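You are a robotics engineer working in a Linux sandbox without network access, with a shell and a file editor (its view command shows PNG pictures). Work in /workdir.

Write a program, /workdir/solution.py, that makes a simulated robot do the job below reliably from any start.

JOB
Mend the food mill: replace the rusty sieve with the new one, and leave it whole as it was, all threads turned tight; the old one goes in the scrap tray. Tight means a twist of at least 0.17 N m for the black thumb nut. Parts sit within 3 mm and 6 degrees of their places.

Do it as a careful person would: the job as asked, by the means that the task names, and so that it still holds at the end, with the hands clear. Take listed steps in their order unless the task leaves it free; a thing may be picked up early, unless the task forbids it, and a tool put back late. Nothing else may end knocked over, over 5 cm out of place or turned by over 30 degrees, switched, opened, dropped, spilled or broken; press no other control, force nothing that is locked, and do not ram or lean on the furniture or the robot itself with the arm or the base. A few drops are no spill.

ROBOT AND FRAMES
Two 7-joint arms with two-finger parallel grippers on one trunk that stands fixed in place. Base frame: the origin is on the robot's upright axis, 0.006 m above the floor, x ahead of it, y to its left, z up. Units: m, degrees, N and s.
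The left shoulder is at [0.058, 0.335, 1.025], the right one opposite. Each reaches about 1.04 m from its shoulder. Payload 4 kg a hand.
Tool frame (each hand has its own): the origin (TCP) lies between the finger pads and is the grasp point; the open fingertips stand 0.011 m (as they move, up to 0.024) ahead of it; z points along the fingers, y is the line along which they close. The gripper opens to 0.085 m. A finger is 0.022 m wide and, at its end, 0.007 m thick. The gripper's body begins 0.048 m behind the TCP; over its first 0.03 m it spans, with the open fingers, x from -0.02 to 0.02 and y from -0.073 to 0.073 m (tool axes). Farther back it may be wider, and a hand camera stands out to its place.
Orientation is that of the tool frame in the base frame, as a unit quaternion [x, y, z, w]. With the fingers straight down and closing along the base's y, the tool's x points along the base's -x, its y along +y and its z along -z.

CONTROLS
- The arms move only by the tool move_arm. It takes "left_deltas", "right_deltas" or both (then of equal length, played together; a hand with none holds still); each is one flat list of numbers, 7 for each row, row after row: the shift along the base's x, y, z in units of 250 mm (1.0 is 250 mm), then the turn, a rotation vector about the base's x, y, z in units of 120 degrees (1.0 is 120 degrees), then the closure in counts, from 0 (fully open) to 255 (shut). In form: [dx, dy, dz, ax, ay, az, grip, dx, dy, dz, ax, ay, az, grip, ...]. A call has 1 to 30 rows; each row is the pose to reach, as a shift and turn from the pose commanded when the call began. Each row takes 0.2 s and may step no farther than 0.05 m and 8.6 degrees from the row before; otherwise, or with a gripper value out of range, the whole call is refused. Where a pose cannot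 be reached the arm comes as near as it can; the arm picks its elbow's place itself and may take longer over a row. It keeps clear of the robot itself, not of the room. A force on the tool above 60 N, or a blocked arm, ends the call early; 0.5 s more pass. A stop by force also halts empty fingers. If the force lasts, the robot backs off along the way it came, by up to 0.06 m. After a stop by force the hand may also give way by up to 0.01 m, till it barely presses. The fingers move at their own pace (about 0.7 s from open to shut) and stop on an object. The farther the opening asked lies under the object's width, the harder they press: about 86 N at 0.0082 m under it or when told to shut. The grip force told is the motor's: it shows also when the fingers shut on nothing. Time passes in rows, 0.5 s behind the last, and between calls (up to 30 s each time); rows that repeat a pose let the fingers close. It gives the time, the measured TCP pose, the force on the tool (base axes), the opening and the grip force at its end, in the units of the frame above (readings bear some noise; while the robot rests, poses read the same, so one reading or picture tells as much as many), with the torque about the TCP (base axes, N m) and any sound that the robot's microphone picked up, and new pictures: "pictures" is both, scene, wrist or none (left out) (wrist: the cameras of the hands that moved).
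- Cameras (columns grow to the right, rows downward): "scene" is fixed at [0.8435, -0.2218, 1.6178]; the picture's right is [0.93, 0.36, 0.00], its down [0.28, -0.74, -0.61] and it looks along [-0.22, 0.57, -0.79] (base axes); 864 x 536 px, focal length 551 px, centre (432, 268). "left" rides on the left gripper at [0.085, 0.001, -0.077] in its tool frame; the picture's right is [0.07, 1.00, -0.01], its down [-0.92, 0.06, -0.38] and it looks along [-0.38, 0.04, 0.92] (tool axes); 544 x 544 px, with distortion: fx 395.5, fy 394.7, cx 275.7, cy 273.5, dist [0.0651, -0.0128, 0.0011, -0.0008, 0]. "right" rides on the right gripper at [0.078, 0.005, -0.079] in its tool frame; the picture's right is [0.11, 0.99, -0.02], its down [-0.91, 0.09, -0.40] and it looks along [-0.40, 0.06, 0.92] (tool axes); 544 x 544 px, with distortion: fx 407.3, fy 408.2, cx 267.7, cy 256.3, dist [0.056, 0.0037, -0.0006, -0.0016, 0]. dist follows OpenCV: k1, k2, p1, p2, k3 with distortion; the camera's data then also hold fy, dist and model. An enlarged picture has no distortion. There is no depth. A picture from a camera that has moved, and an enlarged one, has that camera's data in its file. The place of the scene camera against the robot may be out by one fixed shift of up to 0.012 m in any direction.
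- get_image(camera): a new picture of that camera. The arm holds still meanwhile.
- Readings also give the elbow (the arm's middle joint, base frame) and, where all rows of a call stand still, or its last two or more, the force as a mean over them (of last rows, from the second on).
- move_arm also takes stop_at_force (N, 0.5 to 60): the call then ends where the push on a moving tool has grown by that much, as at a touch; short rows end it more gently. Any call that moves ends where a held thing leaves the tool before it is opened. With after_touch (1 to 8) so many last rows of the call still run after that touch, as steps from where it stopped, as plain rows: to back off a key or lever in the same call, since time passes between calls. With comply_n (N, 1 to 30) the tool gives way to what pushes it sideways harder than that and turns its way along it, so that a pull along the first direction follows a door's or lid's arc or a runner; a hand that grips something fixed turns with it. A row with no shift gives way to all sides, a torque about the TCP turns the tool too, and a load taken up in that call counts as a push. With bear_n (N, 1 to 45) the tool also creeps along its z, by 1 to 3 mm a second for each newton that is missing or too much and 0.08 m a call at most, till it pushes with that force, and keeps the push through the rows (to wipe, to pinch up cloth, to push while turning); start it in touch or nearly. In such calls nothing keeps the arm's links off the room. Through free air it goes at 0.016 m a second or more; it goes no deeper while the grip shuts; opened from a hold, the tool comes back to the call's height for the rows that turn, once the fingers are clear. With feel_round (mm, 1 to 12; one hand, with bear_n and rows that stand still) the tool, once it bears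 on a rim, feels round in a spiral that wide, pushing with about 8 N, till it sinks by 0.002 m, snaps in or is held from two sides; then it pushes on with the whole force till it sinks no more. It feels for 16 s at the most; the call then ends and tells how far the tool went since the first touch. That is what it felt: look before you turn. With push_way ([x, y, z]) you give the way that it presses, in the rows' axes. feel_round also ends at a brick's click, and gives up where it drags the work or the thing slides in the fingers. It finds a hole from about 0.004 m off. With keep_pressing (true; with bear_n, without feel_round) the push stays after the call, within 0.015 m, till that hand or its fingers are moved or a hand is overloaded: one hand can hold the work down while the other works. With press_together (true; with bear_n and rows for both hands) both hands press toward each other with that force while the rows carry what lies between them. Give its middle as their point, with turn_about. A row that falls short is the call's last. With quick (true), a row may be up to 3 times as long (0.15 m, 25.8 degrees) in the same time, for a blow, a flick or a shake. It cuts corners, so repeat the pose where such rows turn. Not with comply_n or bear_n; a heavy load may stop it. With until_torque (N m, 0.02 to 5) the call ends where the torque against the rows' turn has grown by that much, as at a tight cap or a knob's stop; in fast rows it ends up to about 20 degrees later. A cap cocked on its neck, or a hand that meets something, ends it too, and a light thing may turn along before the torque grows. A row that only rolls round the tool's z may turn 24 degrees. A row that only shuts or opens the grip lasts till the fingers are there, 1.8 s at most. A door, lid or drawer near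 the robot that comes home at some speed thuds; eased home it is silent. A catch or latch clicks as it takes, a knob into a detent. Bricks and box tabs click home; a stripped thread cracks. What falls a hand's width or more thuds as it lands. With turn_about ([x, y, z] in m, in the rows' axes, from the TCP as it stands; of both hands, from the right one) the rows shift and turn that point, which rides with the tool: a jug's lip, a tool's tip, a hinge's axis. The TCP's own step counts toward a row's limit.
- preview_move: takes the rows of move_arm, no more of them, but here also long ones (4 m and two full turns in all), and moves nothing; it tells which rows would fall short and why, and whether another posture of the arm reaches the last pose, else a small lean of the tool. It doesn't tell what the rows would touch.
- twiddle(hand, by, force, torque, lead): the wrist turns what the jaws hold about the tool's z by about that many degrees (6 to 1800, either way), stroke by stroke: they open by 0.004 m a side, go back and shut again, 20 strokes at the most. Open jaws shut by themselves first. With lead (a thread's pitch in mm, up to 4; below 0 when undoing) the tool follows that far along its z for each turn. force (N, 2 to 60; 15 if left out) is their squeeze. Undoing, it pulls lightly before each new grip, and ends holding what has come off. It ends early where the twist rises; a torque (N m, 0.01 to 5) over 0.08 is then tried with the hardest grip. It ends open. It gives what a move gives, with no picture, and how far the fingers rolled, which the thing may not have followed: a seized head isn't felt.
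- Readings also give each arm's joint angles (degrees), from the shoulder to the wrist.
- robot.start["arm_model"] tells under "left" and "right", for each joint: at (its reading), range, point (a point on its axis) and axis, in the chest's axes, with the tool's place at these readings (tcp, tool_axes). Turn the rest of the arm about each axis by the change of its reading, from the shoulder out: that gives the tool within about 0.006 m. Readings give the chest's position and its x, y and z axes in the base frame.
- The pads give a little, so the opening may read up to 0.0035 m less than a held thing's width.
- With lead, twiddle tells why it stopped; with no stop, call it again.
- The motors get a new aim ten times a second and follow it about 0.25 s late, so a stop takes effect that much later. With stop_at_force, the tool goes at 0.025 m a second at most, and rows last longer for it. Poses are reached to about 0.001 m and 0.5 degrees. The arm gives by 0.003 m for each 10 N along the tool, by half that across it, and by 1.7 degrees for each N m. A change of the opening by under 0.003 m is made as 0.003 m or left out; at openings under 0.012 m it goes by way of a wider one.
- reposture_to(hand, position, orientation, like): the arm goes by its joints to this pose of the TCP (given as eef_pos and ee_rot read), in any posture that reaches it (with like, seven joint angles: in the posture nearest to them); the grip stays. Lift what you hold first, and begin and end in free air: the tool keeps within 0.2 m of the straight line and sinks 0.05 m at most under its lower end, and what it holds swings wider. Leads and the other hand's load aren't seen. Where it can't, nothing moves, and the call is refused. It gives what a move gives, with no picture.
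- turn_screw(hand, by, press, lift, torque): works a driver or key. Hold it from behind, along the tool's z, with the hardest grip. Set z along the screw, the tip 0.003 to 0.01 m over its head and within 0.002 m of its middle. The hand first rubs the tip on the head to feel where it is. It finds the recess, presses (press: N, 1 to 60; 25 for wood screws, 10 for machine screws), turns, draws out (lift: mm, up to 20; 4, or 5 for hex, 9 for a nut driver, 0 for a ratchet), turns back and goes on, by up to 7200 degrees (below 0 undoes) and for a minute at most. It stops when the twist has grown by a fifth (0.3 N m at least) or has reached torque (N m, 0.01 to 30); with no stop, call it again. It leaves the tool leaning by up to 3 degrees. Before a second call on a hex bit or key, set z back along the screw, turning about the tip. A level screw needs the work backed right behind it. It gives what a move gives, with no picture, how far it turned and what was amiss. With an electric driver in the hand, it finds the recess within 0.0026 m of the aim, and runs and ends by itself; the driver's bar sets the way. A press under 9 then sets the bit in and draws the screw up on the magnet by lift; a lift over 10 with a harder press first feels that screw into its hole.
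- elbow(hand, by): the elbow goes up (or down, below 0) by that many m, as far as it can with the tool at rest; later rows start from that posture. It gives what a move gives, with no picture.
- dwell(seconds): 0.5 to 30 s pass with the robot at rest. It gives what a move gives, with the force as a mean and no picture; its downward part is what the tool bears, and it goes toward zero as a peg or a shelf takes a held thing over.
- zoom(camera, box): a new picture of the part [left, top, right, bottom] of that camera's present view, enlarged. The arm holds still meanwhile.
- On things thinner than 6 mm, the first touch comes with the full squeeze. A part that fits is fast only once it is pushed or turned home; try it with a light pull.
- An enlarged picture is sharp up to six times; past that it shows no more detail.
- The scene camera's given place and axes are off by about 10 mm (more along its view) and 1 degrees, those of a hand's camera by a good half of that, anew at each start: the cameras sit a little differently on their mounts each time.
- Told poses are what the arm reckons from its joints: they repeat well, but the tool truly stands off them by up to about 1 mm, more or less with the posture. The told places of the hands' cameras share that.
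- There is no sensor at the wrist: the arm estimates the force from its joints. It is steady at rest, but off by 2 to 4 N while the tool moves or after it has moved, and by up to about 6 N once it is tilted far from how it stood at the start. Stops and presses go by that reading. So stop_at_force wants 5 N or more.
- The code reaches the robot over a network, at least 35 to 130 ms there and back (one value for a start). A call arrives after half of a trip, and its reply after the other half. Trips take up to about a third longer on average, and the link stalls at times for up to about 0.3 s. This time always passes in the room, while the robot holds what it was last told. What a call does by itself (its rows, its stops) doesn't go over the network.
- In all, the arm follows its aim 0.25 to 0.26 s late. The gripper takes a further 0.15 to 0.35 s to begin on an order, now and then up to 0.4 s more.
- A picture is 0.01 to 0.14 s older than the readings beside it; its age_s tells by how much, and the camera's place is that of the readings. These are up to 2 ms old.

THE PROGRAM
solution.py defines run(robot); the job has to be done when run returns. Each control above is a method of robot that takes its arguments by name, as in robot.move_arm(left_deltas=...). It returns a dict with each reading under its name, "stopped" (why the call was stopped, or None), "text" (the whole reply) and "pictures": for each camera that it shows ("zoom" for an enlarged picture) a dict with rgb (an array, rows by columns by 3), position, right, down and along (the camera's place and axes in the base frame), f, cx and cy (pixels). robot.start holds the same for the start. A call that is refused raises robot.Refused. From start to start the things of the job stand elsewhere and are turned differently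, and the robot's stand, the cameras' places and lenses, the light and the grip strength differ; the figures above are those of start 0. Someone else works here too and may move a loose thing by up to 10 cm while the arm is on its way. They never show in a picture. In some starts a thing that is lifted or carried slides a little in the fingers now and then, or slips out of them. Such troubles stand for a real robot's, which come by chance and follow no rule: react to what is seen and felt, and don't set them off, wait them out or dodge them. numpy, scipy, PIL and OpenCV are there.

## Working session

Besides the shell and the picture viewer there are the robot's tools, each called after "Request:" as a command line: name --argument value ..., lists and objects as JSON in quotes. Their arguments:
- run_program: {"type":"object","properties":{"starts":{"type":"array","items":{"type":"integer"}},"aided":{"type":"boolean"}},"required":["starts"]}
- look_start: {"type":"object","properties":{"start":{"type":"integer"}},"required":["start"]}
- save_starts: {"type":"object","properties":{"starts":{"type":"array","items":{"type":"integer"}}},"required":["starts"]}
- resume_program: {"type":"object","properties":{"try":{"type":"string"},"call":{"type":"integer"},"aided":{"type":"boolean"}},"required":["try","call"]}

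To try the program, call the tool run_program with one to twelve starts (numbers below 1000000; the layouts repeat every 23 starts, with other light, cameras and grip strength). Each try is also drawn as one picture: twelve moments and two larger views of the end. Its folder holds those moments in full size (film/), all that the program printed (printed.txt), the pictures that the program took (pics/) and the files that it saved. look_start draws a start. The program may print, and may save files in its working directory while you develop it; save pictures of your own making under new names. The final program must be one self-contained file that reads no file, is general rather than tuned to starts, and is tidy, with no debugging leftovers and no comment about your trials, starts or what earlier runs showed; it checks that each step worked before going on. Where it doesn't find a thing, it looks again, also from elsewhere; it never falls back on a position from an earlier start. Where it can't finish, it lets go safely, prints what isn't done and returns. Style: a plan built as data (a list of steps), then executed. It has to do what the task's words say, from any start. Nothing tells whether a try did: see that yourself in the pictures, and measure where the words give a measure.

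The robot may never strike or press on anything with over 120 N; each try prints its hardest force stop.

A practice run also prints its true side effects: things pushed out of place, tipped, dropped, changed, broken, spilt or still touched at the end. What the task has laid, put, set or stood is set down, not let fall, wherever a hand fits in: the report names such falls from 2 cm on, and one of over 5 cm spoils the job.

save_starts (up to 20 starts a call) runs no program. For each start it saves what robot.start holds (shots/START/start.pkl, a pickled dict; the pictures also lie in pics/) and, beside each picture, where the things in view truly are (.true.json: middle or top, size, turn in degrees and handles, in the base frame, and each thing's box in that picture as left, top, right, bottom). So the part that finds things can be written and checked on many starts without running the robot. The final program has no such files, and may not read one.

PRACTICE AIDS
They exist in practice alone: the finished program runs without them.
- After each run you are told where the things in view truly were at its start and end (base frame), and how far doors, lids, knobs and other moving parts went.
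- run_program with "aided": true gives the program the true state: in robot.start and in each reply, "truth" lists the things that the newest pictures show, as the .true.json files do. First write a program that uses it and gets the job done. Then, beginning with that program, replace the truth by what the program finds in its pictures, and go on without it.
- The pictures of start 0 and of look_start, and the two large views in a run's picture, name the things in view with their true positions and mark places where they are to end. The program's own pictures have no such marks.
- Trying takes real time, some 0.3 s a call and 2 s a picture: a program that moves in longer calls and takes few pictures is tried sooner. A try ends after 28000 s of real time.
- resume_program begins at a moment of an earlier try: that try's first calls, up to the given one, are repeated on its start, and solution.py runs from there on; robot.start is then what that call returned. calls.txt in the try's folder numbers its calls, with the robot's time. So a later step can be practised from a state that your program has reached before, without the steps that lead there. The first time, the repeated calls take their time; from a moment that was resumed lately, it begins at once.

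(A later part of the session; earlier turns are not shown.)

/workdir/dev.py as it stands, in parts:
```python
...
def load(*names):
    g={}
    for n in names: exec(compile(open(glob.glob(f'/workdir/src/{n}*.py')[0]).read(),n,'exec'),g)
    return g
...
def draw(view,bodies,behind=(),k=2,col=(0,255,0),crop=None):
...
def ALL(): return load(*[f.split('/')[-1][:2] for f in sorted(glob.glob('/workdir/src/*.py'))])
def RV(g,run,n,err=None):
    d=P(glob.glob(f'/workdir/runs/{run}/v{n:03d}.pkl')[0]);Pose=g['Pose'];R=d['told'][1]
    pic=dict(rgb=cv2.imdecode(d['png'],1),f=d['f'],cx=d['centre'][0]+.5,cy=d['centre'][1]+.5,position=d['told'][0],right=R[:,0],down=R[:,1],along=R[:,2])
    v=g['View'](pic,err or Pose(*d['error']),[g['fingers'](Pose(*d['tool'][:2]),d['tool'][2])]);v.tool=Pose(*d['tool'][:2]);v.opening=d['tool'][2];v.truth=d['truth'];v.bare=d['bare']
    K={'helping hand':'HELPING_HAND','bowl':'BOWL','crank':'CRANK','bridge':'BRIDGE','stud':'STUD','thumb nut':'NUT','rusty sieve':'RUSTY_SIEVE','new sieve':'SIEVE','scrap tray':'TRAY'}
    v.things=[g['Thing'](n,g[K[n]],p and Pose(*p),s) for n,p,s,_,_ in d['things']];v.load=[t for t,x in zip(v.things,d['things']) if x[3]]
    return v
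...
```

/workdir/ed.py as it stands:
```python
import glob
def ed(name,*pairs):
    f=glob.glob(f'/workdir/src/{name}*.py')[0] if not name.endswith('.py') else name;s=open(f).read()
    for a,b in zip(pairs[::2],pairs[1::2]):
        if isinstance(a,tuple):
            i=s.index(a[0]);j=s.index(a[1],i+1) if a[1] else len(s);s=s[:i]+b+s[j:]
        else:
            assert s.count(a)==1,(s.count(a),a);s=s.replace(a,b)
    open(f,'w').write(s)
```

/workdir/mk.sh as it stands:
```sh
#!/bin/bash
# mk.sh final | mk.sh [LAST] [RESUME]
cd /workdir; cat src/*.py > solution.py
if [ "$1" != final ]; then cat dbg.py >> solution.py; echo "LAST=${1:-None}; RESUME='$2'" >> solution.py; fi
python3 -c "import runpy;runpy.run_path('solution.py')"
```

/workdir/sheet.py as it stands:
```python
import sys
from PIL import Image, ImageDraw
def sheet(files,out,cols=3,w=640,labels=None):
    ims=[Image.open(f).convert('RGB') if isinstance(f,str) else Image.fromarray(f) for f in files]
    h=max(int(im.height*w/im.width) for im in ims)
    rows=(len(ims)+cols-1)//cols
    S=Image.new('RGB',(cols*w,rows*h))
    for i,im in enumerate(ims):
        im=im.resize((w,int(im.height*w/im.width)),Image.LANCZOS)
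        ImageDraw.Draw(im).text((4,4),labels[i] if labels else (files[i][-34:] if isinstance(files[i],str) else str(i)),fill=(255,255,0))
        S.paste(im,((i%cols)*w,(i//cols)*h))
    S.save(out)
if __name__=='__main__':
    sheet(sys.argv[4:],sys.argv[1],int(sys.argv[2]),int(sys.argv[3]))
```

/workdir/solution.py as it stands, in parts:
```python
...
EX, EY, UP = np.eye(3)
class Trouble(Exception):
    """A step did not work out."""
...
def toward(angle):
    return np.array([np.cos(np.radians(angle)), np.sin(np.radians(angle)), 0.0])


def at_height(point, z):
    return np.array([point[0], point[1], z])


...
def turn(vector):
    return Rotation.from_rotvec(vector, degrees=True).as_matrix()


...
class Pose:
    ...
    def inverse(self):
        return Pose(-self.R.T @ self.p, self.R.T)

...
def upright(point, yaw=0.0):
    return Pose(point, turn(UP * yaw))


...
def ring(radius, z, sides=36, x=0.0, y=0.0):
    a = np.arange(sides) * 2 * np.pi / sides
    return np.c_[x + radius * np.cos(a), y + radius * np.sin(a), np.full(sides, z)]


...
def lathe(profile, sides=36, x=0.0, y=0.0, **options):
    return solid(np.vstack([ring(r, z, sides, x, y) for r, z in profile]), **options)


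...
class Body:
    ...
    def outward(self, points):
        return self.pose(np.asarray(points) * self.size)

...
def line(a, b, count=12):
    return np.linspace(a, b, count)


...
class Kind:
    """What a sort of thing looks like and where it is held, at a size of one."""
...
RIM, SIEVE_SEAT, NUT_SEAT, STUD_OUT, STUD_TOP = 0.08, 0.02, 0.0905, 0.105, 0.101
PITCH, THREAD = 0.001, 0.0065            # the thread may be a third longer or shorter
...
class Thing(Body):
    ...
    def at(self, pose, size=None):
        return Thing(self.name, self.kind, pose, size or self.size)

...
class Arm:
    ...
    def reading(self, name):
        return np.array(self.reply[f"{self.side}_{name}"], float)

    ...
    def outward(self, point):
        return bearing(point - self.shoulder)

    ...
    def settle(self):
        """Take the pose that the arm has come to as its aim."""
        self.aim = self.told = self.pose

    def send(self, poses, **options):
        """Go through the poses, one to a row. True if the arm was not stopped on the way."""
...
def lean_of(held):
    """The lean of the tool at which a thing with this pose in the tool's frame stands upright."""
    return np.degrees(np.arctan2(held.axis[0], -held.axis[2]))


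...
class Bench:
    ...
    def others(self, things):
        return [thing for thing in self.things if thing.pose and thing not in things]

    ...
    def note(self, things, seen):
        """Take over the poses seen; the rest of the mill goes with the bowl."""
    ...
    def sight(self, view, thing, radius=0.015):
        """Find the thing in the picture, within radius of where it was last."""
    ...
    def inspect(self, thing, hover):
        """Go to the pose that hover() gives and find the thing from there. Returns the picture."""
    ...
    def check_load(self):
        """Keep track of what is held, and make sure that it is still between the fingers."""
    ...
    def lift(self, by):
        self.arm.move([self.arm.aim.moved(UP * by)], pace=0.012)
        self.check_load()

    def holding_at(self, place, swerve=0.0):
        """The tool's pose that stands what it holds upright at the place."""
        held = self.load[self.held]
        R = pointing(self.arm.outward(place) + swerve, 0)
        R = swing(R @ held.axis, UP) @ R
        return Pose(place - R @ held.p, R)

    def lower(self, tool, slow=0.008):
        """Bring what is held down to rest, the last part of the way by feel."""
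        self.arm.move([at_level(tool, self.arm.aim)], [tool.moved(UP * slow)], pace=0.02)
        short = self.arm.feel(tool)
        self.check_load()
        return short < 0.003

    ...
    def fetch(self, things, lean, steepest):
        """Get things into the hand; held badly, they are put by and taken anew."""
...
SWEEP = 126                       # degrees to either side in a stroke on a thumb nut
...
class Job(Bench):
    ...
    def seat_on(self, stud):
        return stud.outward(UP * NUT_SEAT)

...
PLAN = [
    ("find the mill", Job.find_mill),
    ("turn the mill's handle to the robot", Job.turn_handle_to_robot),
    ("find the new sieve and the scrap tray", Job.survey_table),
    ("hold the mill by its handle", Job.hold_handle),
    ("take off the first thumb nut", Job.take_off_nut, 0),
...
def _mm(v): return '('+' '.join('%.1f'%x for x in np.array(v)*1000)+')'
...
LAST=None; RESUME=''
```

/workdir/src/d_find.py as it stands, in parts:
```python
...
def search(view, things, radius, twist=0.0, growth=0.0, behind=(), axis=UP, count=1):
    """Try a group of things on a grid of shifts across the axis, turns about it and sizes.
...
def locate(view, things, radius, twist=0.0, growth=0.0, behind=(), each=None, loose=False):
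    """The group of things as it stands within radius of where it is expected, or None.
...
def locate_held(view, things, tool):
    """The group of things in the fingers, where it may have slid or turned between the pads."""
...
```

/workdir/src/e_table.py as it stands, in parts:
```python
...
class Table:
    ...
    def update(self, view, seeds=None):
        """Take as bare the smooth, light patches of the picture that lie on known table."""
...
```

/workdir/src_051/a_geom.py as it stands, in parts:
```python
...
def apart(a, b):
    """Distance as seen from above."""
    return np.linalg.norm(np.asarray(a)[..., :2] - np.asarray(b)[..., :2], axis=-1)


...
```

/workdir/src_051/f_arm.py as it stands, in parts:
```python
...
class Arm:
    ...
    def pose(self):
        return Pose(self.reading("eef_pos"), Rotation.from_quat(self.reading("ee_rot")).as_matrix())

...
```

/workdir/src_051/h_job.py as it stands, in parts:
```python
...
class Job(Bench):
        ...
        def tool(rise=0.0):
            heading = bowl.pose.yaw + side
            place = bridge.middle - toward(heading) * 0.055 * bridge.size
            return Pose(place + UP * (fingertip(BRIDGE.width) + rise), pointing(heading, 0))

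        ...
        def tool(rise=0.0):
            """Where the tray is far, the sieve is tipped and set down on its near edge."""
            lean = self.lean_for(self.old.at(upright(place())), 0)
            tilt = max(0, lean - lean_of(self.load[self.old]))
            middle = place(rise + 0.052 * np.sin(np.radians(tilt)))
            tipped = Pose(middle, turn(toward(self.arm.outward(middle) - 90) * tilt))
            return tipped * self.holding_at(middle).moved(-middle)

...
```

Request:
run_program --starts '[162,164,165,167,171]' --aided true

```text
start 162: the program ran to its end; ended at 814 s after 379 calls; force stops 0; side effects: none; picture: runs/052_start162/film.png
truly, at the start (base frame, m): food mill bowl middle [0.547, 0.594, 0.761], turned -48.0 degrees; new sieve middle [0.675, 0.381, 0.725], turned -42.0 degrees; mill paddle middle [0.584, 0.553, 0.775], turned -48.0 degrees; blue mill bridge middle [0.583, 0.553, 0.795], turned -48.0 degrees; black thumb nut middle [0.508, 0.486, 0.811], turned -171.0 degrees; black thumb nut middle [0.659, 0.62, 0.81], turned -76.0 degrees; mill crank middle [0.603, 0.532, 0.821], turned -48.0 degrees; rusty sieve middle [0.583, 0.553, 0.744], turned -48.0 degrees; scrap top [0.834, 0.309, 0.717], turned -55.0 degrees
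truly, at the end (base frame, m): food mill bowl middle [0.546, 0.595, 0.761], turned -47.0 degrees; new sieve middle [0.583, 0.554, 0.744], turned -114.0 degrees; mill paddle middle [0.583, 0.554, 0.775], turned -47.0 degrees; blue mill bridge middle [0.583, 0.554, 0.795], turned -47.0 degrees; black thumb nut middle [0.51, 0.486, 0.809], turned 148.0 degrees; black thumb nut middle [0.658, 0.623, 0.809], turned 126.0 degrees; mill crank middle [0.603, 0.533, 0.821], turned -47.0 degrees; rusty sieve middle [0.835, 0.31, 0.729], turned 15.0 degrees; scrap top [0.834, 0.309, 0.717], turned -55.0 degrees
Trouble: the thumb nut does not stand on its stud
The mill is mended.

start 164: the program ran to its end; ended at 934 s after 400 calls; force stops 0; side effects: none; picture: runs/052_start164/film.png
truly, at the start (base frame, m): food mill bowl middle [0.519, 0.642, 0.775], turned -51.0 degrees; new sieve middle [0.715, 0.417, 0.74], turned -41.0 degrees; mill paddle middle [0.553, 0.6, 0.789], turned -51.0 degrees; blue mill bridge middle [0.553, 0.6, 0.808], turned -51.0 degrees; black thumb nut middle [0.476, 0.539, 0.822], turned -51.0 degrees; black thumb nut middle [0.629, 0.661, 0.823], turned -112.0 degrees; mill crank middle [0.57, 0.578, 0.834], turned -51.0 degrees; rusty sieve middle [0.553, 0.6, 0.759], turned -51.0 degrees; scrap top [0.818, 0.312, 0.733], turned -51.0 degrees; tablecloth clip middle [0.665, -0.03, 0.751], turned 50.0 degrees
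truly, at the end (base frame, m): food mill bowl middle [0.516, 0.641, 0.775], turned -50.0 degrees; new sieve middle [0.551, 0.602, 0.759], turned -115.0 degrees; mill paddle middle [0.552, 0.601, 0.789], turned -47.0 degrees; blue mill bridge middle [0.551, 0.601, 0.808], turned -50.0 degrees; black thumb nut middle [0.476, 0.537, 0.822], turned 149.0 degrees; black thumb nut middle [0.625, 0.664, 0.822], turned -50.0 degrees; mill crank middle [0.571, 0.581, 0.834], turned -47.0 degrees; rusty sieve middle [0.818, 0.312, 0.744], turned 17.0 degrees; scrap top [0.818, 0.312, 0.733], turned -51.0 degrees
Trouble: stopped in row 4 (left hand): the held thing left the tool; the commanded pose is now the measured one
The mill is mended.

start 165: the program ran to its end; ended at 782 s after 320 calls; force stops 0; side effects: none; picture: runs/052_start165/film.png
truly, at the start (base frame, m): food mill bowl middle [0.64, 0.483, 0.765], turned -38.0 degrees; new sieve middle [0.834, 0.307, 0.728], turned 34.0 degrees; mill paddle middle [0.684, 0.449, 0.779], turned -38.0 degrees; blue mill bridge middle [0.684, 0.449, 0.798], turned -38.0 degrees; black thumb nut middle [0.621, 0.37, 0.814], turned 24.0 degrees; black thumb nut middle [0.746, 0.528, 0.813], turned 83.0 degrees; mill crank middle [0.707, 0.431, 0.825], turned -38.0 degrees; rusty sieve middle [0.684, 0.449, 0.747], turned -38.0 degrees; scrap top [0.93, 0.048, 0.721], turned -68.0 degrees; tablecloth clip middle [0.668, -0.227, 0.739], turned 32.0 degrees; magazine middle [0.803, -0.514, 0.792], turned 26.0 degrees; magazine middle [0.807, -0.521, 0.802], turned 29.0 degrees; magazine middle [0.804, -0.501, 0.782], turned 45.0 degrees; magazine middle [0.805, -0.501, 0.772], turned 19.0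 degrees
truly, at the end (base frame, m): food mill bowl middle [0.64, 0.484, 0.765], turned -38.0 degrees; new sieve middle [0.682, 0.449, 0.747], turned -22.0 degrees; mill paddle middle [0.682, 0.45, 0.779], turned -38.0 degrees; blue mill bridge middle [0.683, 0.45, 0.798], turned -38.0 degrees; black thumb nut middle [0.621, 0.37, 0.813], turned 143.0 degrees; black thumb nut middle [0.745, 0.53, 0.813], turned 86.0 degrees; mill crank middle [0.705, 0.432, 0.825], turned -38.0 degrees; rusty sieve middle [0.931, 0.048, 0.732], turned 1.0 degrees; scrap top [0.93, 0.048, 0.721], turned -68.0 degrees
The mill is mended.

start 167: the program ran to its end; ended at 387 s after 162 calls; force stops 0; side effects: none; picture: runs/052_start167/film.png
truly, at the start (base frame, m): food mill bowl middle [0.589, 0.639, 0.759], turned -63.0 degrees; new sieve middle [0.785, 0.361, 0.722], turned -153.0 degrees; mill paddle middle [0.614, 0.589, 0.773], turned -63.0 degrees; blue mill bridge middle [0.614, 0.59, 0.793], turned -63.0 degrees; black thumb nut middle [0.523, 0.544, 0.808], turned 130.0 degrees; black thumb nut middle [0.705, 0.635, 0.808], turned 178.0 degrees; mill crank middle [0.627, 0.563, 0.819], turned -63.0 degrees; rusty sieve middle [0.614, 0.59, 0.741], turned -63.0 degrees; scrap top [0.89, 0.175, 0.714], turned -57.0 degrees; tablecloth clip middle [0.687, -0.137, 0.732], turned 40.0 degrees; magazine middle [0.869, -0.407, 0.795], turned 38.0 degrees; magazine middle [0.864, -0.4, 0.785], turned 34.0 degrees
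truly, at the end (base frame, m): food mill bowl middle [0.573, 0.552, 0.759], turned 43.0 degrees; new sieve middle [0.785, 0.361, 0.722], turned -153.0 degrees; mill paddle middle [0.614, 0.591, 0.773], turned 43.0 degrees; blue mill bridge middle [0.614, 0.591, 0.793], turned 43.0 degrees; black thumb nut middle [0.633, 0.39, 0.72], turned -49.0 degrees; black thumb nut middle [0.364, 0.739, 0.72], turned 0.0 degrees; mill crank middle [0.636, 0.611, 0.819], turned 43.0 degrees; rusty sieve middle [0.613, 0.591, 0.741], turned 43.0 degrees; scrap top [0.89, 0.175, 0.714], turned -57.0 degrees
Trouble: there is no room on the table
Trouble: there is no room on the table
Trouble: there is no room on the table
Trouble: there is no room on the table
Trouble: there is no room on the table
Trouble: there is no room on the table
Not done: lift out the crank, bridge and paddle; put the rusty sieve in the scrap tray; lay the new sieve in the bowl; put back the crank, bridge and paddle; turn the crank clear of the studs; hold the mill by its handle again; screw the second thumb nut tight; screw the first thumb nut tight; let go of the handle again; turn the mill back as it stood; turn the crank back as it stood; stand clear

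start 171: the program ran to its end; ended at 1046 s after 373 calls; force stops 0; side effects: fm bowl hangs over the edge; picture: runs/052_start171/film.png
truly, at the start (base frame, m): food mill bowl middle [0.499, 0.603, 0.762], turned -45.0 degrees; new sieve middle [0.724, 0.539, 0.725], turned -146.0 degrees; mill paddle middle [0.538, 0.563, 0.776], turned -45.0 degrees; blue mill bridge middle [0.538, 0.563, 0.797], turned -45.0 degrees; black thumb nut middle [0.465, 0.49, 0.812], turned -97.0 degrees; black thumb nut middle [0.612, 0.635, 0.813], turned -162.0 degrees; mill crank middle [0.559, 0.542, 0.824], turned -45.0 degrees; rusty sieve middle [0.538, 0.563, 0.745], turned -45.0 degrees; scrap top [0.814, 0.401, 0.717], turned -29.0 degrees
truly, at the end (base frame, m): food mill bowl middle [0.497, 0.524, 0.762], turned 46.0 degrees; new sieve middle [0.535, 0.565, 0.745], turned -138.0 degrees; mill paddle middle [0.568, 0.786, 0.754], turned 63.0 degrees; blue mill bridge middle [0.569, 0.786, 0.773], turned 68.0 degrees; black thumb nut middle [0.468, 0.883, 0.723], turned 108.0 degrees; black thumb nut middle [0.278, 0.733, 0.723], turned 118.0 degrees; mill crank middle [0.582, 0.812, 0.801], turned 63.0 degrees; rusty sieve middle [0.814, 0.401, 0.729], turned 25.0 degrees; scrap top [0.814, 0.401, 0.717], turned -29.0 degrees
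Trouble: stopped in row 13 (left hand): the held thing left the tool; the commanded pose is now the measured one
Trouble: the bowl is not to be seen
Trouble: the bowl is not to be seen
Trouble: the bowl is not to be seen
Trouble: the bowl is not to be seen
Trouble: the bowl is not to be seen
Trouble: the bowl is not to be seen
Not done: put back the crank, bridge and paddle; turn the crank clear of the studs; hold the mill by its handle again; screw the second thumb nut tight; screw the first thumb nut tight; let go of the handle again; turn the mill back as it stood; turn the crank back as it stood; stand clear
```

```bash
cd /workdir && grep -n -E "TROUBLE|STEP|seen bowl|NOT" runs/052_start171/log.txt | sed -n '14,42p' | cut -c1-170; echo; grep -n -B12 -A12 TROUBLE runs/052_start162/log.txt | cut -c1-190
```

```text
183:140 331 STEP 6 let go of the handle real 644 mem 305
186:142 337 STEP 7 lift out the crank, bridge and paddle real 649 mem 305
190:145 341   seen bowl (535.0 565.5 713.1) yaw 46.5 tilt 0.0 size 0.976 share 0.84
202:150 354 TROUBLE stopped in row 13 (left hand): the held thing left the tool; the commanded pose is now the measured one
204:151 356 STEP 7 lift out the crank, bridge and paddle real 666 mem 305
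236:170 386 STEP 8 put the rusty sieve in the scrap tray real 697 mem 305
244:176 397   seen bowl (536.1 565.1 713.1) yaw 35.8 tilt 0.0 size 0.976 share 0.81
263:188 419 STEP 9 lay the new sieve in the bowl real 723 mem 305
276:196 432   seen bowl (535.6 564.8 713.1) yaw 27.1 tilt 0.0 size 0.976 share 0.72
284:202 441 STEP 10 put back the crank, bridge and paddle real 741 mem 305
301:210 458   NOT SIGHTED bowl
308:212 463   NOT SIGHTED bowl
309:212 463   NOT SIGHTED bowl
316:214 471   NOT SIGHTED bowl
323:216 480   NOT SIGHTED bowl
330:218 487   NOT SIGHTED bowl
337:220 495   NOT SIGHTED bowl
344:222 504   NOT SIGHTED bowl
351:224 511   NOT SIGHTED bowl
358:227 524   NOT SIGHTED bowl
365:230 537   NOT SIGHTED bowl
372:232 544   NOT SIGHTED bowl
373:232 544 TROUBLE the bowl is not to be seen
374:232 544 STEP 10 put back the crank, bridge and paddle real 908 mem 305
381:234 552   NOT SIGHTED bowl
382:234 552   NOT SIGHTED bowl
389:236 561   NOT SIGHTED bowl
396:238 569   NOT SIGHTED bowl
403:240 577   NOT SIGHTED bowl

491-332 737     screw 1 l p(513.3 628.8 830.1) e(0.3 0.3 0.1) r0.5 F[2, -1, -1] Tz0.09 w35.6 g0 j[-21, 45, 23, 84, -19, 55, -112]
492-333 739     grip 1 l p(513.2 628.6 830.2) e(0.2 0.1 0.2) r0.5 F[2, -1, -1] Tz0.10 w24.4 g30 j[-21, 45, 23, 84, -19, 55, -112]
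493-334 740     screw 5 l p(513.1 628.8 830.2) e(0.1 0.3 0.2) r0.9 F[2, 0, 0] Tz0.43 w24.8 g31 j[-22, 45, 21, 84, -18, 55, -106]
494-335 742     grip 1 l p(513.1 628.6 830.2) e(0.1 0.1 0.2) r0.4 F[1, 0, 0] Tz0.05 w36.0 g0 j[-22, 45, 21, 84, -18, 55, -105]
495-335 742   parts 0.38 0.34
496-335 742   twist 0.34 z 3.0
497-336 743     move 4 l p(512.9 628.4 860.5) e(-0.1 -0.1 0.5) r0.4 F[3, -1, -2] Tz0.04 w36.0 g0 j[-21, 42, 22, 82, -17, 59, -106]
498-337 747     move 15 l p(513.1 629.1 860.4) e(0.1 0.6 0.0) r0.5 F[4, -1, 0] Tz-0.06 w36.0 g0 j[-38, 42, -8, 81, 6, 57, -15]
499-338 747   view
500-338 747   seen bowl (583.4 554.0 713.7) yaw 43.1 tilt 0.0 size 0.957 share 0.84
501-338 747   seen bridge (583.4 554.3 713.7) yaw 43.0 tilt 0.0 size 0.957 share 0.76 err(0.4 0.3 0.1) true yaw 43.0 tilt 0
502-338 747   stud None
503:338 747 TROUBLE the thumb nut does not stand on its stud
504-339 749     grip 1 l p(513.1 629.0 860.4) e(0.1 0.5 0.0) r0.6 F[4, -2, 0] Tz-0.05 w44.8 g0 j[-38, 42, -8, 81, 6, 57, -16]
505-340 751     move 4 l p(513.0 628.5 890.3) e(0.0 0.0 -0.1) r0.7 F[2, -1, -2] Tz-0.13 w44.8 g0 j[-38, 40, -8, 79, 6, 61, -15]
506-340 751 STEP 14 screw the first thumb nut tight real 1668 mem 296
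507-341 752     grip 1 l p(513.1 628.6 890.3) e(0.1 0.1 -0.1) r0.6 F[2, 0, -1] Tz-0.04 w36.0 g0 j[-38, 40, -8, 79, 6, 62, -15]
508-342 756     move 15 l p(514.0 627.3 860.2) e(-0.1 -0.4 -0.2) r0.6 F[3, -1, 1] Tz0.07 w36.0 g0 j[-22, 42, 19, 82, -15, 58, -107]
509-343 756   view
510-343 756   seen bowl (583.1 554.2 713.7) yaw 43.1 tilt 0.0 size 0.957 share 0.81
511-343 756   seen bridge (583.0 554.6 713.7) yaw 43.1 tilt 0.0 size 0.957 share 0.75 err(-0.0 0.6 0.1) true yaw 43.0 tilt 0
512-343 756   nut height -0.28 (514.6 627.8 800.1) off stud (0.2 0.3 -0.3) [([0.651, 0.481, 0.809], -121.0), ([0.514, 0.628, 0.809], -143.0)]
513-344 758     move 5 l p(514.2 627.7 851.6) e(-0.4 -0.1 0.5) r0.1 F[2, 0, -1] Tz0.04 w36.0 g0 j[-26, 42, 13, 82, -11, 57, -85]
514-345 761     feel 9 l p(515.0 628.4 827.0) e(0.4 0.6 -0.1) r0.2 F[2, -2, 2] Tz0.22 w36.0 g0 j[-26, 44, 13, 83, -11, 54, -85]
515-346 762     screw 4 l p(514.7 627.5 827.0) e(0.1 -0.3 -0.1) r0.3 F[3, 0, -2] Tz-0.01 w36.0 g0 j[-20, 45, 23, 84, -20, 55, -114]
```

```bash
cd /workdir && awk '/STEP 13/,/STEP 15/' runs/052_start162/log.txt | grep -v -E "  view|seen b|parts" | cut -c1-125 | sed -n '1,24p;40,75p'; grep -c "off False" runs/052_start162/log.txt;  grep -E "nut height| off " runs/052_start162/log.txt | cut -c1-60
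```

```text
204 442 STEP 13 screw the second thumb nut tight real 849 mem 296
205 442     grip 1 l p(558.6 542.1 968.2) e(-0.0 0.4 -0.2) r0.2 F[2, 1, 0] Tz0.11 w34.0 g0 j[-35, 23, -16, 99, 12, 38, -10]
206 446     move 12 l p(344.0 674.1 769.4) e(0.1 0.1 -0.7) r0.2 F[2, 0, 2] Tz0.22 w34.0 g0 j[-55, 41, -6, 106, 8, 33, -6]
207 446   seen thumb nut (344.1 674.2 713.1) yaw 49.6 tilt 0.3 size 0.957 share 0.69 err(0.0 0.1 -0.3) true yaw -112.0 tilt 0
208 447     move 2 l p(344.1 674.5 764.1) e(0.1 0.4 -0.0) r0.2 F[2, -1, 2] Tz0.31 w34.0 g0 j[-55, 42, -6, 106, 8, 32, -6]
209 450     feel 9 l p(343.8 674.2 739.8) e(-0.2 0.1 -0.3) r0.2 F[0, 1, 2] Tz0.21 w34.0 g0 j[-54, 45, -6, 106, 8, 29, -7]
210 451     grip 1 l p(343.8 674.2 739.8) e(-0.2 0.1 -0.3) r0.2 F[0, 1, 2] Tz0.22 w24.8 g24 j[-54, 45, -6, 106, 8, 29, -7]
210 451   held thumb nut (0.1 0.3 23.3) [-0.003  0.    -1.   ]
211 457     move 25 l p(661.7 473.3 854.5) e(0.9 0.4 -0.5) r0.4 F[2, 0, 0] Tz0.21 w24.8 g24 j[-6, 52, 16, 62, -13, 68, -118]
212 457   seen thumb nut (662.0 472.8 827.9) yaw 139.5 tilt 0.1 size 0.957 share 0.65 err(1.0 -1.2 -0.5) true yaw -22.0 tilt 
212 457   held thumb nut (-0.5 -0.1 23.2) [-0.003 -0.001 -1.   ]
212 457   seen stud (651.5 480.9 713.7) yaw 43.1 tilt 0.0 size 0.957 share 0.45
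212 457   stud ('(-0.5 0.4 0.0)', 0.65)
213 460     move 4 l p(651.0 482.5 842.6) e(0.3 0.6 -0.2) r0.2 F[1, -2, 1] Tz0.26 w24.8 g24 j[-7, 51, 16, 65, -14, 65, -117]
214 461     feel 4 l p(651.2 482.0 834.1) e(0.5 0.1 1.3) r0.2 F[1, 1, 5] Tz0.21 w24.8 g24 j[-7, 52, 16, 66, -14, 64, -117]
215 466     screw 22 l p(651.0 481.2 831.3) e(0.4 0.3 -0.8) r0.3 F[0, 0, -1] Tz0.03 w24.8 g24 j[-33, 59, -42, 65, 38, 69, 103
216 467     grip 1 l p(651.6 481.3 832.5) e(1.0 0.4 0.4) r0.3 F[1, 0, -1] Tz0.15 w36.0 g0 j[-33, 58, -42, 65, 38, 69, 103]
217 472     screw 22 l p(650.7 482.3 832.0) e(0.0 0.4 -0.1) r0.3 F[1, -1, 0] Tz-0.03 w36.0 g0 j[-8, 52, 14, 66, -13, 64, -118
218 473     grip 1 l p(650.8 481.9 832.0) e(0.1 0.0 -0.1) r0.3 F[1, -1, 0] Tz-0.02 w24.4 g21 j[-8, 52, 14, 66, -13, 64, -118]
219 478     screw 22 l p(650.5 480.8 831.3) e(-0.1 -0.1 -0.1) r0.1 F[1, -1, 0] Tz0.09 w24.4 g19 j[-32, 59, -42, 65, 38, 69, 1
220 479     grip 1 l p(650.5 480.8 831.4) e(-0.1 -0.1 0.0) r0.3 F[1, -1, 1] Tz0.09 w36.0 g0 j[-32, 59, -42, 65, 38, 69, 103]
221 485     screw 22 l p(650.9 482.2 831.5) e(0.2 0.3 0.1) r0.4 F[1, -2, 0] Tz0.15 w36.0 g0 j[-8, 52, 15, 66, -14, 64, -118]
222 486     grip 1 l p(650.9 482.4 831.3) e(0.2 0.5 -0.1) r0.5 F[1, -2, 1] Tz0.14 w24.4 g18 j[-8, 52, 15, 66, -14, 64, -118]
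223 491     screw 22 l p(650.8 481.1 830.6) e(0.2 0.2 -0.1) r0.3 F[4, 0, 3] Tz-0.01 w24.4 g18 j[-32, 59, -42, 65, 38, 69, 103
238 537     grip 1 l p(650.6 482.4 828.3) e(-0.1 0.5 -0.3) r0.6 F[0, 0, 2] Tz0.05 w24.4 g31 j[-8, 53, 15, 66, -13, 64, -118]
239 543     screw 22 l p(650.8 481.4 827.9) e(0.2 0.5 0.0) r0.5 F[4, -1, 2] Tz0.14 w24.4 g32 j[-33, 59, -44, 65, 39, 70, 102]
240 544     grip 1 l p(650.8 481.4 827.9) e(0.2 0.5 0.0) r0.5 F[4, -1, 1] Tz0.16 w35.6 g0 j[-33, 59, -44, 65, 39, 70, 102]
240 544   twist -0.02 z 2.2
241 549     screw 22 l p(651.2 483.0 827.7) e(0.5 1.1 -0.2) r0.4 F[4, 0, -1] Tz0.10 w35.6 g0 j[-8, 52, 14, 66, -13, 63, -118]
242 550     grip 1 l p(651.0 482.2 827.7) e(0.3 0.3 -0.2) r0.4 F[4, -1, 0] Tz0.13 w24.4 g31 j[-8, 52, 14, 66, -13, 64, -118]
243 553     !! move_arm stopped in row 14 (left hand): the torque grew by the amount asked; the commanded pose is now the mea
243 553     screw 22 l p(651.1 481.5 827.3) e(0.0 0.0 0.0) r0.0 F[2, 0, 1] Tz-0.01 w24.4 g31 j[-23, 54, -19, 65, 17, 64, 3]
244 555     screw 4 l p(651.6 480.8 827.3) e(0.5 -0.7 0.0) r1.2 F[2, -1, 2] Tz0.51 w24.8 g30 j[-23, 54, -20, 65, 18, 64, 9]
245 556     grip 1 l p(651.6 481.2 827.3) e(0.5 -0.3 0.0) r0.7 F[3, 0, 2] Tz0.12 w36.0 g0 j[-24, 54, -20, 65, 18, 64, 9]
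245 556   twist 0.27 z 1.8
246 559     screw 13 l p(651.2 481.1 827.5) e(0.3 -0.2 0.2) r0.6 F[2, -1, 1] Tz0.02 w36.0 g0 j[-8, 52, 14, 66, -13, 63, -115]
247 560     grip 1 l p(651.2 481.2 827.5) e(0.3 -0.1 0.2) r0.8 F[2, 0, 0] Tz0.08 w24.4 g31 j[-8, 52, 14, 66, -13, 63, -115]
248 562     screw 5 l p(650.9 480.9 827.3) e(0.0 -0.5 0.0) r1.2 F[2, -1, -1] Tz0.40 w24.8 g30 j[-9, 52, 13, 66, -12, 63, -109
249 563     grip 1 l p(650.9 480.9 827.4) e(0.0 -0.5 0.1) r0.7 F[2, -1, -1] Tz0.06 w36.0 g0 j[-9, 52, 13, 66, -12, 63, -108]
249 563   twist 0.30 z 1.8
250 564     move 4 l p(651.4 481.6 857.3) e(0.5 0.2 0.0) r0.7 F[2, -1, 0] Tz0.01 w36.0 g0 j[-9, 50, 13, 64, -11, 67, -108]
251 568     move 15 l p(651.7 481.2 859.0) e(0.7 -0.2 -0.2) r0.4 F[2, -2, 0] Tz0.02 w36.0 g0 j[-20, 51, -13, 64, 11, 66, -13]
252 568   nut height -1.09 (650.5 480.6 799.3) off stud (-0.0 0.0 -1.1) [([0.651, 0.481, 0.809], -122.0), ([0.483, 0.764, 0.7
252 568 STEP 14 screw the first thumb nut tight real 1198 mem 296
253 574     move 15 l p(484.1 764.0 771.2) e(0.2 -0.3 -0.1) r0.4 F[1, 0, 2] Tz0.12 w36.0 g0 j[-49, 56, -7, 69, 7, 55, -4]
254 574   seen thumb nut (483.8 764.3 714.3) yaw -63.2 tilt 0.4 size 0.957 share 0.69 err(0.8 0.3 0.8) true yaw -153.0 tilt 0
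255 576     move 2 l p(484.4 764.1 765.3) e(0.6 -0.2 0.0) r0.5 F[1, -1, 1] Tz0.42 w36.0 g0 j[-49, 57, -6, 69, 7, 55, -4]
256 578     feel 9 l p(484.5 764.3 741.3) e(0.7 0.0 0.0) r0.5 F[2, -2, 2] Tz0.20 w36.0 g0 j[-49, 59, -6, 69, 7, 52, -4]
257 580     grip 1 l p(484.5 764.3 741.4) e(0.7 0.0 0.1) r0.5 F[2, -3, 3] Tz0.20 w24.8 g24 j[-49, 59, -6, 69, 7, 52, -4]
257 580   held thumb nut (-0.5 -0.4 23.8) [-0.005  0.    -1.   ]
258 584     move 21 l p(526.0 625.1 856.0) e(0.7 0.0 0.5) r0.7 F[1, -1, -1] Tz-0.01 w24.8 g24 j[-21, 44, 21, 80, -17, 59, -11
259 584   seen thumb nut (526.4 624.8 828.8) yaw 50.9 tilt 0.1 size 0.957 share 0.66 err(0.4 -0.1 1.4) true yaw -39.0 tilt 0
259 584   held thumb nut (-0.4 -0.1 23.8) [-0.004 -0.001 -1.   ]
259 584   seen stud (513.6 628.1 713.7) yaw 43.3 tilt 0.0 size 0.957 share 0.43
259 584   stud ('(-0.6 0.4 0.0)', 0.7)
260 587     move 4 l p(512.7 629.0 842.9) e(0.1 0.3 -0.5) r0.6 F[3, -1, 2] Tz0.44 w24.8 g24 j[-22, 44, 21, 83, -17, 56, -113]
261 589     feel 4 l p(513.4 628.7 836.1) e(0.8 -0.0 2.7) r0.6 F[1, -2, 8] Tz0.15 w24.8 g24 j[-22, 44, 20, 83, -18, 56, -113]
262 594     screw 22 l p(513.3 627.9 832.4) e(0.4 -0.1 -0.3) r0.5 F[3, -2, -2] Tz0.18 w24.8 g24 j[-56, 52, -44, 82, 38, 61, 9
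263 595     grip 1 l p(513.5 628.2 832.8) e(0.6 0.2 0.1) r0.5 F[3, -1, 1] Tz0.11 w36.0 g0 j[-56, 52, -44, 82, 38, 62, 97]
264 596     move 2 l p(513.5 628.7 835.1) e(0.5 0.2 -0.1) r0.6 F[3, -1, 1] Tz-0.03 w36.0 g0 j[-57, 52, -44, 82, 38, 62, 97]
5
37 94 STEP 4 take off the first thumb nut real 81 mem 296
40 99   nut height 0.62 (515.4 627.7 801.0) off stud (0.1 -0
59 151   off False
65 166   off False
71 181   off False
79 195   off True
88 209 STEP 5 take off the second thumb nut real 429 mem 296
90 216   nut height 1.17 (651.4 479.4 801.6) off stud (0.1 -
109 267   off False
115 283   off False
123 297   off True
252 568   nut height -1.09 (650.5 480.6 799.3) off stud (-0.
343 756   nut height -0.28 (514.6 627.8 800.1) off stud (0.2
361 781   nut height -1.30 (513.7 627.8 799.1) off stud (-0.
```

```bash
cd /workdir && cat > t32.py <<'EOF'
import glob,re,sys
for run in sorted(sum((glob.glob(f'runs/{p}*') for p in sys.argv[1:]),[])):
    try: L=open(run+'/log.txt').read().split('\n')
    except FileNotFoundError: continue
    out=[];step=-1;cur=None;off={4:0,5:0}
    size=re.search(r'size (\S+)','\n'.join(L))
    for i,l in enumerate(L):
        m=re.search(r'STEP (\d+)',l)
        if m: step=int(m[1])
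        if step in(4,5) and ' screw 2' in l and not re.search(r' g0 ',l): off[step]+=1
        if step in(13,14):
            if '  stud ' in l and 'seen' not in l:
                for k in L[i+1:i+5]:
                    m=re.search(r'feel.* e\((\S+) (\S+) (\S+)\).*F\[.*, (\S+)\] Tz',k)
                    if m: cur=[m[3]+'/'+m[4]+'N',0,'',''];out.append(cur)
            elif cur and ' screw 2' in l and not re.search(r' g0 ',l): cur[1]+=1
            elif cur and '  twist' in l: cur[2]='z'+l.split()[-1]
            elif cur and 'nut height' in l: cur[3]='h'+l.split()[4]
    print(run[-3:],size and size[1],'off',off[5],off[4],' | '.join(' '.join(map(str,c)) for c in out))
EOF
python3 t32.py 048 049 052
```

```text
138 0.932 off 8 7 -0.2/0N 9 z-0.3 h0.18 | -0.1/0N 9 z-0.1 h-1.26
139 0.957 off 5 6 -0.3/1N 9 z0.2 h0.23 | -0.5/3N 9 z-0.6 h-1.56
140 0.969 off 0 0 
141 0.933 off 10 8 0.4/1N 11 z-0.9 h-1.51 | 1.0/-2N 11 z-0.3 h-1.65
142 0.963 off 6 7 -0.0/1N 8 z0.3 h-1.19 | -0.2/1N 8 z0.1 h-1.33
143 0.931 off 8 8 0.2/4N 10 z-0.5 h-0.09 | 0.3/3N 10 z-0.4 h-1.66
144 0.971 off 7 7 -0.5/-2N 8 z-0.3 h-0.01 | -0.3/-1N 8 z-0.1 h0.05
153 0.953 off 7 6 -0.5/2N 7 z-0.2 h0.02 | -0.6/1N 8 z-0.3 h-1.24
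154 0.980 off 9 6 0.7/4N 10 z0.0 h0.03 | 0.4/3N 10 z-0.2 h-1.36
155 0.990 off 9 8 1.6/2N 7 z0.1 h-0.05 | 0.9/2N 10 z0.4 h-0.38
156 0.928 off 8 8 -0.3/0N 9 z-0.6 h0.10 | -0.0/3N 9 z-0.3 h-1.18
160 0.997 off 7 5 -0.9/0N 6 z-0.5 h-1.38 | -0.4/-2N 11 z-0.1 h0.27
145 0.946 off 7 8 -0.8/-2N 9 z-0.6 h0.07 | -0.9/2N 8 z-0.7 h0.13
146 0.995 off 6 8 0.1/1N 9 z-0.3 h-0.34 | 0.3/2N 9 z-0.1 h0.02
147 0.939 off 9 8 
148 0.981 off 7 6 -0.1/2N 11 z-0.6 h0.75 | 0.1/0N 12 z-0.3 h-1.38
149 0.971 off 5 7 -0.2/-1N 9 z-0.3 h-0.04 | -0.8/-1N 8 z-0.2 h0.01
150 0.952 off 6 9 -0.1/3N 10 z-0.8 h0.04 | -0.5/1N 10 z-1.1 h-0.03
151 0.948 off 7 7 0.3/2N 11 z-1.0 h-0.35 | 0.8/2N 11 z-0.4 h0.05
152 0.964 off 10 7 0.2/1N 11 z-1.1 h-1.38 | 0.4/3N 0 z-0.9 h-1.20
157 0.954 off 6 7 -0.2/-2N 10 z-0.2 h-0.24 | -0.8/-2N 9 z-0.7 h-0.02
158 0.957 off 10 10 1.2/3N 11 z-0.3 h-1.35 | 1.0/3N 11 z-0.4 h-1.42
159 0.937 off 9 9 1.0/0N 10 z-0.1 h-0.14 | 0.6/2N 10 z-0.6 h0.02
163 0.974 off 5 6 -0.8/0N 8 z-0.3 h-0.20 | -0.2/1N 8 z0.3 h-0.00
162 0.957 off 5 6 1.3/5N 8 z1.8 h-1.09 | 2.7/8N 10 z-0.4 h-1.30
164 0.935 off 10 8 0.4/1N 11 z-0.9 h-1.62 | 0.8/1N 11 z-0.5 h-1.44
165 0.962 off 6 7 -1.1/0N 8 z-0.8 h-1.59 | -0.5/1N 8 z-0.2 h-1.54
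167 0.969 off 7 7 
171 0.976 off 7 6 
```

```bash
cd /workdir && grep cam runs/052_start162/log.txt; cat > t33.py <<'EOF'
from dev import *
G=ALL();globals().update(G);ims=[];lab=[]
for n in (207,212,254,259):
    v=RV(G,'052_start162',n)
    if v.load:
        h=locate_held(v,v.load,v.tool);st=min([t for t in v.things if t.name=='stud'],key=lambda t:apart(t.pose.p,v.tool.p))
        s=locate(v,[st],0.002,behind=[t for t in v.things if t.pose and t is not st]);b=h+(s or [])
    else:
        st=min([t for t in v.things if 'nut' in t.name],key=lambda t:apart(t.pose.p,v.tool.p));b=locate(v,[st],0.015,18)
    ims.append(draw(v,b,k=4,crop=90));lab.append(str(n))
sheet(ims,'v/a.jpg',2,650,lab)
EOF
python3 t33.py
```

```text
10 38   cam (1.9 -1.8 4.1) [0.22 0.27 0.09]
```

View /workdir/v/a.jpg

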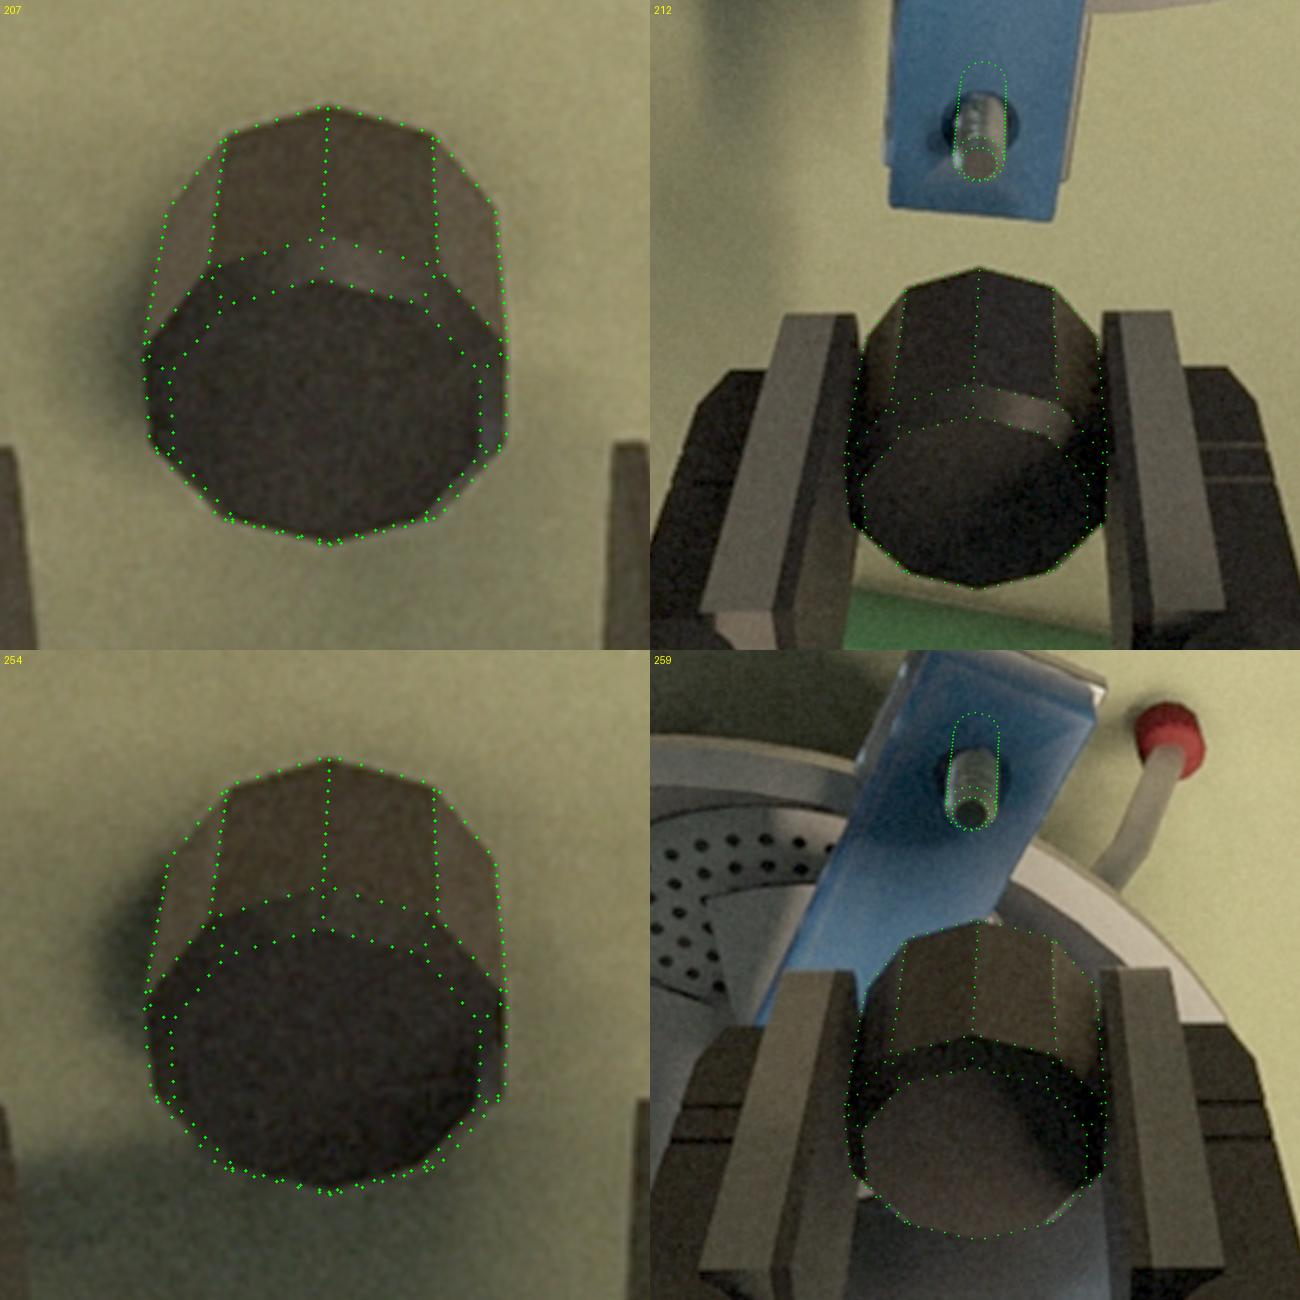

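```bash
cd /workdir && cat > t34.py <<'EOF'
import glob,re,sys,numpy as np
V=lambda s:np.array([float(x) for x in s.split()])
rows=[]
for run in sorted(glob.glob('runs/0[345]*')):
    try: L=open(run+'/log.txt').read().split('\n')
    except FileNotFoundError: continue
    for i,l in enumerate(L):
        m=re.search(r"  stud \('\((.*)\)'",l)
        if not m: continue
        try:
            pre='\n'.join(L[i-9:i]);st=[V(x) for x in re.findall(r'seen stud \((.*?)\)',pre)];nut=re.search(r'seen thumb nut \((.*?)\)(.*err\((.*?)\))?',pre)
            held=V(re.search(r'held thumb nut \((.*?)\)',pre)[1])
            n=V(nut[1]);s=min(st,key=lambda s:np.linalg.norm((s-n)[:2]));x=(s-n)[:2]
            if np.linalg.norm(x)>20: continue
            x/=np.linalg.norm(x);y=np.array([x[1],-x[0]]);d=V(m[1])[:2]
            f=[re.search(r'feel.* e\((.*?)\).*F\[(.*?)\]',k) for k in L[i+1:i+5]];f=[k for k in f if k][0]
            out=[held[0],held[1],held[2],d@x,d@y,V(f[1])[:2]@x,V(f[1])[:2]@y,V(f[1])[2]]
            if nut[3]:
                t=[k for k in L[i:] if 'nut height' in k][0];c=[np.array(eval(c))*1000 for c in re.findall(r'\((\[.*?\])',t)];c=min(c,key=lambda c:np.linalg.norm((c-s)[:2]))
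                e=(s[:2]+d-c[:2])-V(nut[3])[:2];out+=[e@x,e@y]
            else: out+=[np.nan]*2
            rows.append(out)
            if out[7]>1.1 or run[5:8]=='052': print(run[5:],np.round(out,1))
        except Exception as e: pass
rows=np.array(rows);print('held xyz, stud corr xy, arm err xyz, true miss xy');print(len(rows),np.isfinite(rows[:,-1]).sum());print(np.nanmean(rows,0).round(2));print(np.nanstd(rows,0).round(2))
EOF
python3 t34.py
```

```text
032_start17 [-0.1 -0.  24.4  0.2  0.2 -0.2  0.5  1.3 -0.7 -0.1]
032_start17 [ 0.8  0.4 23.5  0.4 -0.1  0.2  0.2  1.3 -0.3  0.2]
048_start155 [ 0.4 -0.5 24.   0.5  0.2  0.2 -0.7  1.6  nan  nan]
049_start158 [-0.3 -0.1 23.6  0.5 -0.  -0.3  0.1  1.2  nan  nan]
052_start162 [ 0.1  0.3 23.3  0.6  0.  -0.3  0.4  1.3  1.7  0.6]
052_start162 [-0.5 -0.4 23.8  0.7  0.2 -0.8  0.2  2.7  1.5  0.2]
052_start164 [ 0.2  0.2 23.   0.1 -0.1 -0.3 -0.2  0.4  0.7  0.9]
052_start164 [ 0.7 -0.5 23.7  0.8  0.  -0.7 -0.   0.8  0.9  0.8]
052_start165 [-0.  -0.  24.6  0.2  0.1  0.1  0.3 -1.1  0.  -0.8]
052_start165 [ 0.4 -1.3 23.2  0.3  0.1 -0.4 -0.5 -0.5  1.6  0.2]
held xyz, stud corr xy, arm err xyz, true miss xy
91 45
[ 0.24 -0.19 23.61  0.49  0.08 -0.18 -0.04  0.15  0.36  0.26]
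[0.42 0.41 0.44 0.21 0.12 0.32 0.29 0.69 1.08 0.72]
```

```bash
cd /workdir && cat > e1.py <<'EOF'
from ed import ed
ed('b_','0.105, 0.101\n','0.105, 0.1003\n',
'''STUD = Kind([lathe([(0.003, RIM), (0.003, 0.1), (0.0022, STUD_TOP)], 20, spacing=0.001)], 0, {})''',
'''STUD = Kind([lathe([(0.003, RIM), (0.003, 0.0993), (0.0022, STUD_TOP)], 20, spacing=0.001)], 0, {})''',
'''{"red": line((-0.2, 0, 0.087), (-0.128, 0, 0.083))})''','''{"red": line((-0.2, 0, 0.087), (-0.128, 0, 0.083)), "any": ring(0.09, RIM, 12)})''')
ed('f_','''    def screw(self,''','''    def feel_round(self):
        """Let what is held find its way over the pin that it bears on."""
        self.send([self.aim] * 2, bear_n=5, feel_round=3)
        self.settle()

    def screw(self,''')
ed('g_','''            yield locate(view, group, radius, 180 if wide else 8, 0, behind,
''','''            turn_shows = self.bridge in (*group, *self.load)
            yield locate(view, group, radius, 180 if wide else 8 * turn_shows, 0, behind,
''',
('''        self.note(group, [part.at(upright(point - UP''','''        if self.sight(view, thing, 0.3):'''),
'''        pose, last = upright(point - UP * group[0].kind.foot * group[0].size), group[0].pose
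        self.note(group, [part.at(pose * last.inverse() * part.pose if last else pose)
                          for part in group])
''')
ed('h_','scores.max() > 0.6:','scores.max() > 0.71:',
('''        if not self.lower(self.holding_at(seat + UP * (THREAD''','''        self.mill.append(nut)'''),
'''        tool = self.holding_at(seat + UP * (THREAD - 0.0007), SWEEP)
        self.lower(tool, 0.01)
        if arm.pose.p[2] > tool.p[2] + 0.002:
            arm.feel_round()
            self.check_load()
        if arm.pose.p[2] > tool.p[2] + 0.003:
            raise Trouble("the thumb nut does not go over its stud")
        axis = arm.aim(self.load.pop(nut).p)
        nut.pose = upright(at_height(axis, nut.pose.p[2]), nut.pose.yaw)
''',
'''        self.fetch([nut], 0, 10)
        over = UP * 0.028 - 0.012 * toward(self.arm.outward(stud.pose.p) + SWEEP)
''','''        arm = self.arm
        self.fetch([nut], 0, 10)
        over = UP * 0.028 - 0.012 * toward(arm.outward(stud.pose.p) + SWEEP)
''',
('''            if self.new.pose and self.tray.pose:''','''    # Holding the mill still'''),
'''        for thing in (self.new, self.tray):
            if not thing.pose:
                raise Trouble(f"the {thing.name} is not to be seen")

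''')
EOF
python3 e1.py; cat > exp4.py <<'EOF'
def _exp(self):
    arm=self.arm;nut,stud=self.nuts[1],self.studs[1]
    self.fetch([nut],0,10)
    for off in [(0,0),(1,0),(-1,0),(-2,0),(2,0),(0,1),(0,2),(0,-2),(2,2),(-3.5,0)]:
        h=arm.outward(stud.pose.p)+SWEEP
        over = UP * 0.028 - 0.012 * toward(h)
        view = self.inspect(stud, lambda: self.holding_at(self.seat_on(stud) + over, SWEEP))
        seen = locate(view, [stud], 0.001, behind=self.others([stud]))
        seat = self.seat_on(seen[0] if seen else stud)
        tool = self.holding_at(seat + UP * (THREAD - 0.0007)+0.001*(off[0]*toward(h)+off[1]*toward(h+90)), SWEEP)
        self.lower(tool,0.01);R=turn(UP*h)
        a=(arm.pose(self.load[nut].p)-seat)@R;fz=arm.reading('ft_force').round()
        arm.feel_round();b=(arm.pose(self.load[nut].p)-seat)@R
        print(off,'held',_mm(self.load[nut].p),'%.1f'%lean_of(self.load[nut]),'at',_mm(a),fz,'then',_mm(b),arm.reading('ft_force').round(),'tilt %.1f'%arm.pose.tilt,[l for l in arm.reply['text'].split('\n') if l and not l.startswith(('left','right','chest','clock','truth'))])
        self.lift(0.02)
PLAN[13]=('x',_exp);LAST=14
EOF
./mk.sh None 052_start162/state13.pkl; cat exp4.py >> solution.py; grep -m1 "STEP 13" runs/052_start162/log.txt
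```

```text
204 442 STEP 13 screw the second thumb nut tight real 849 mem 296
```

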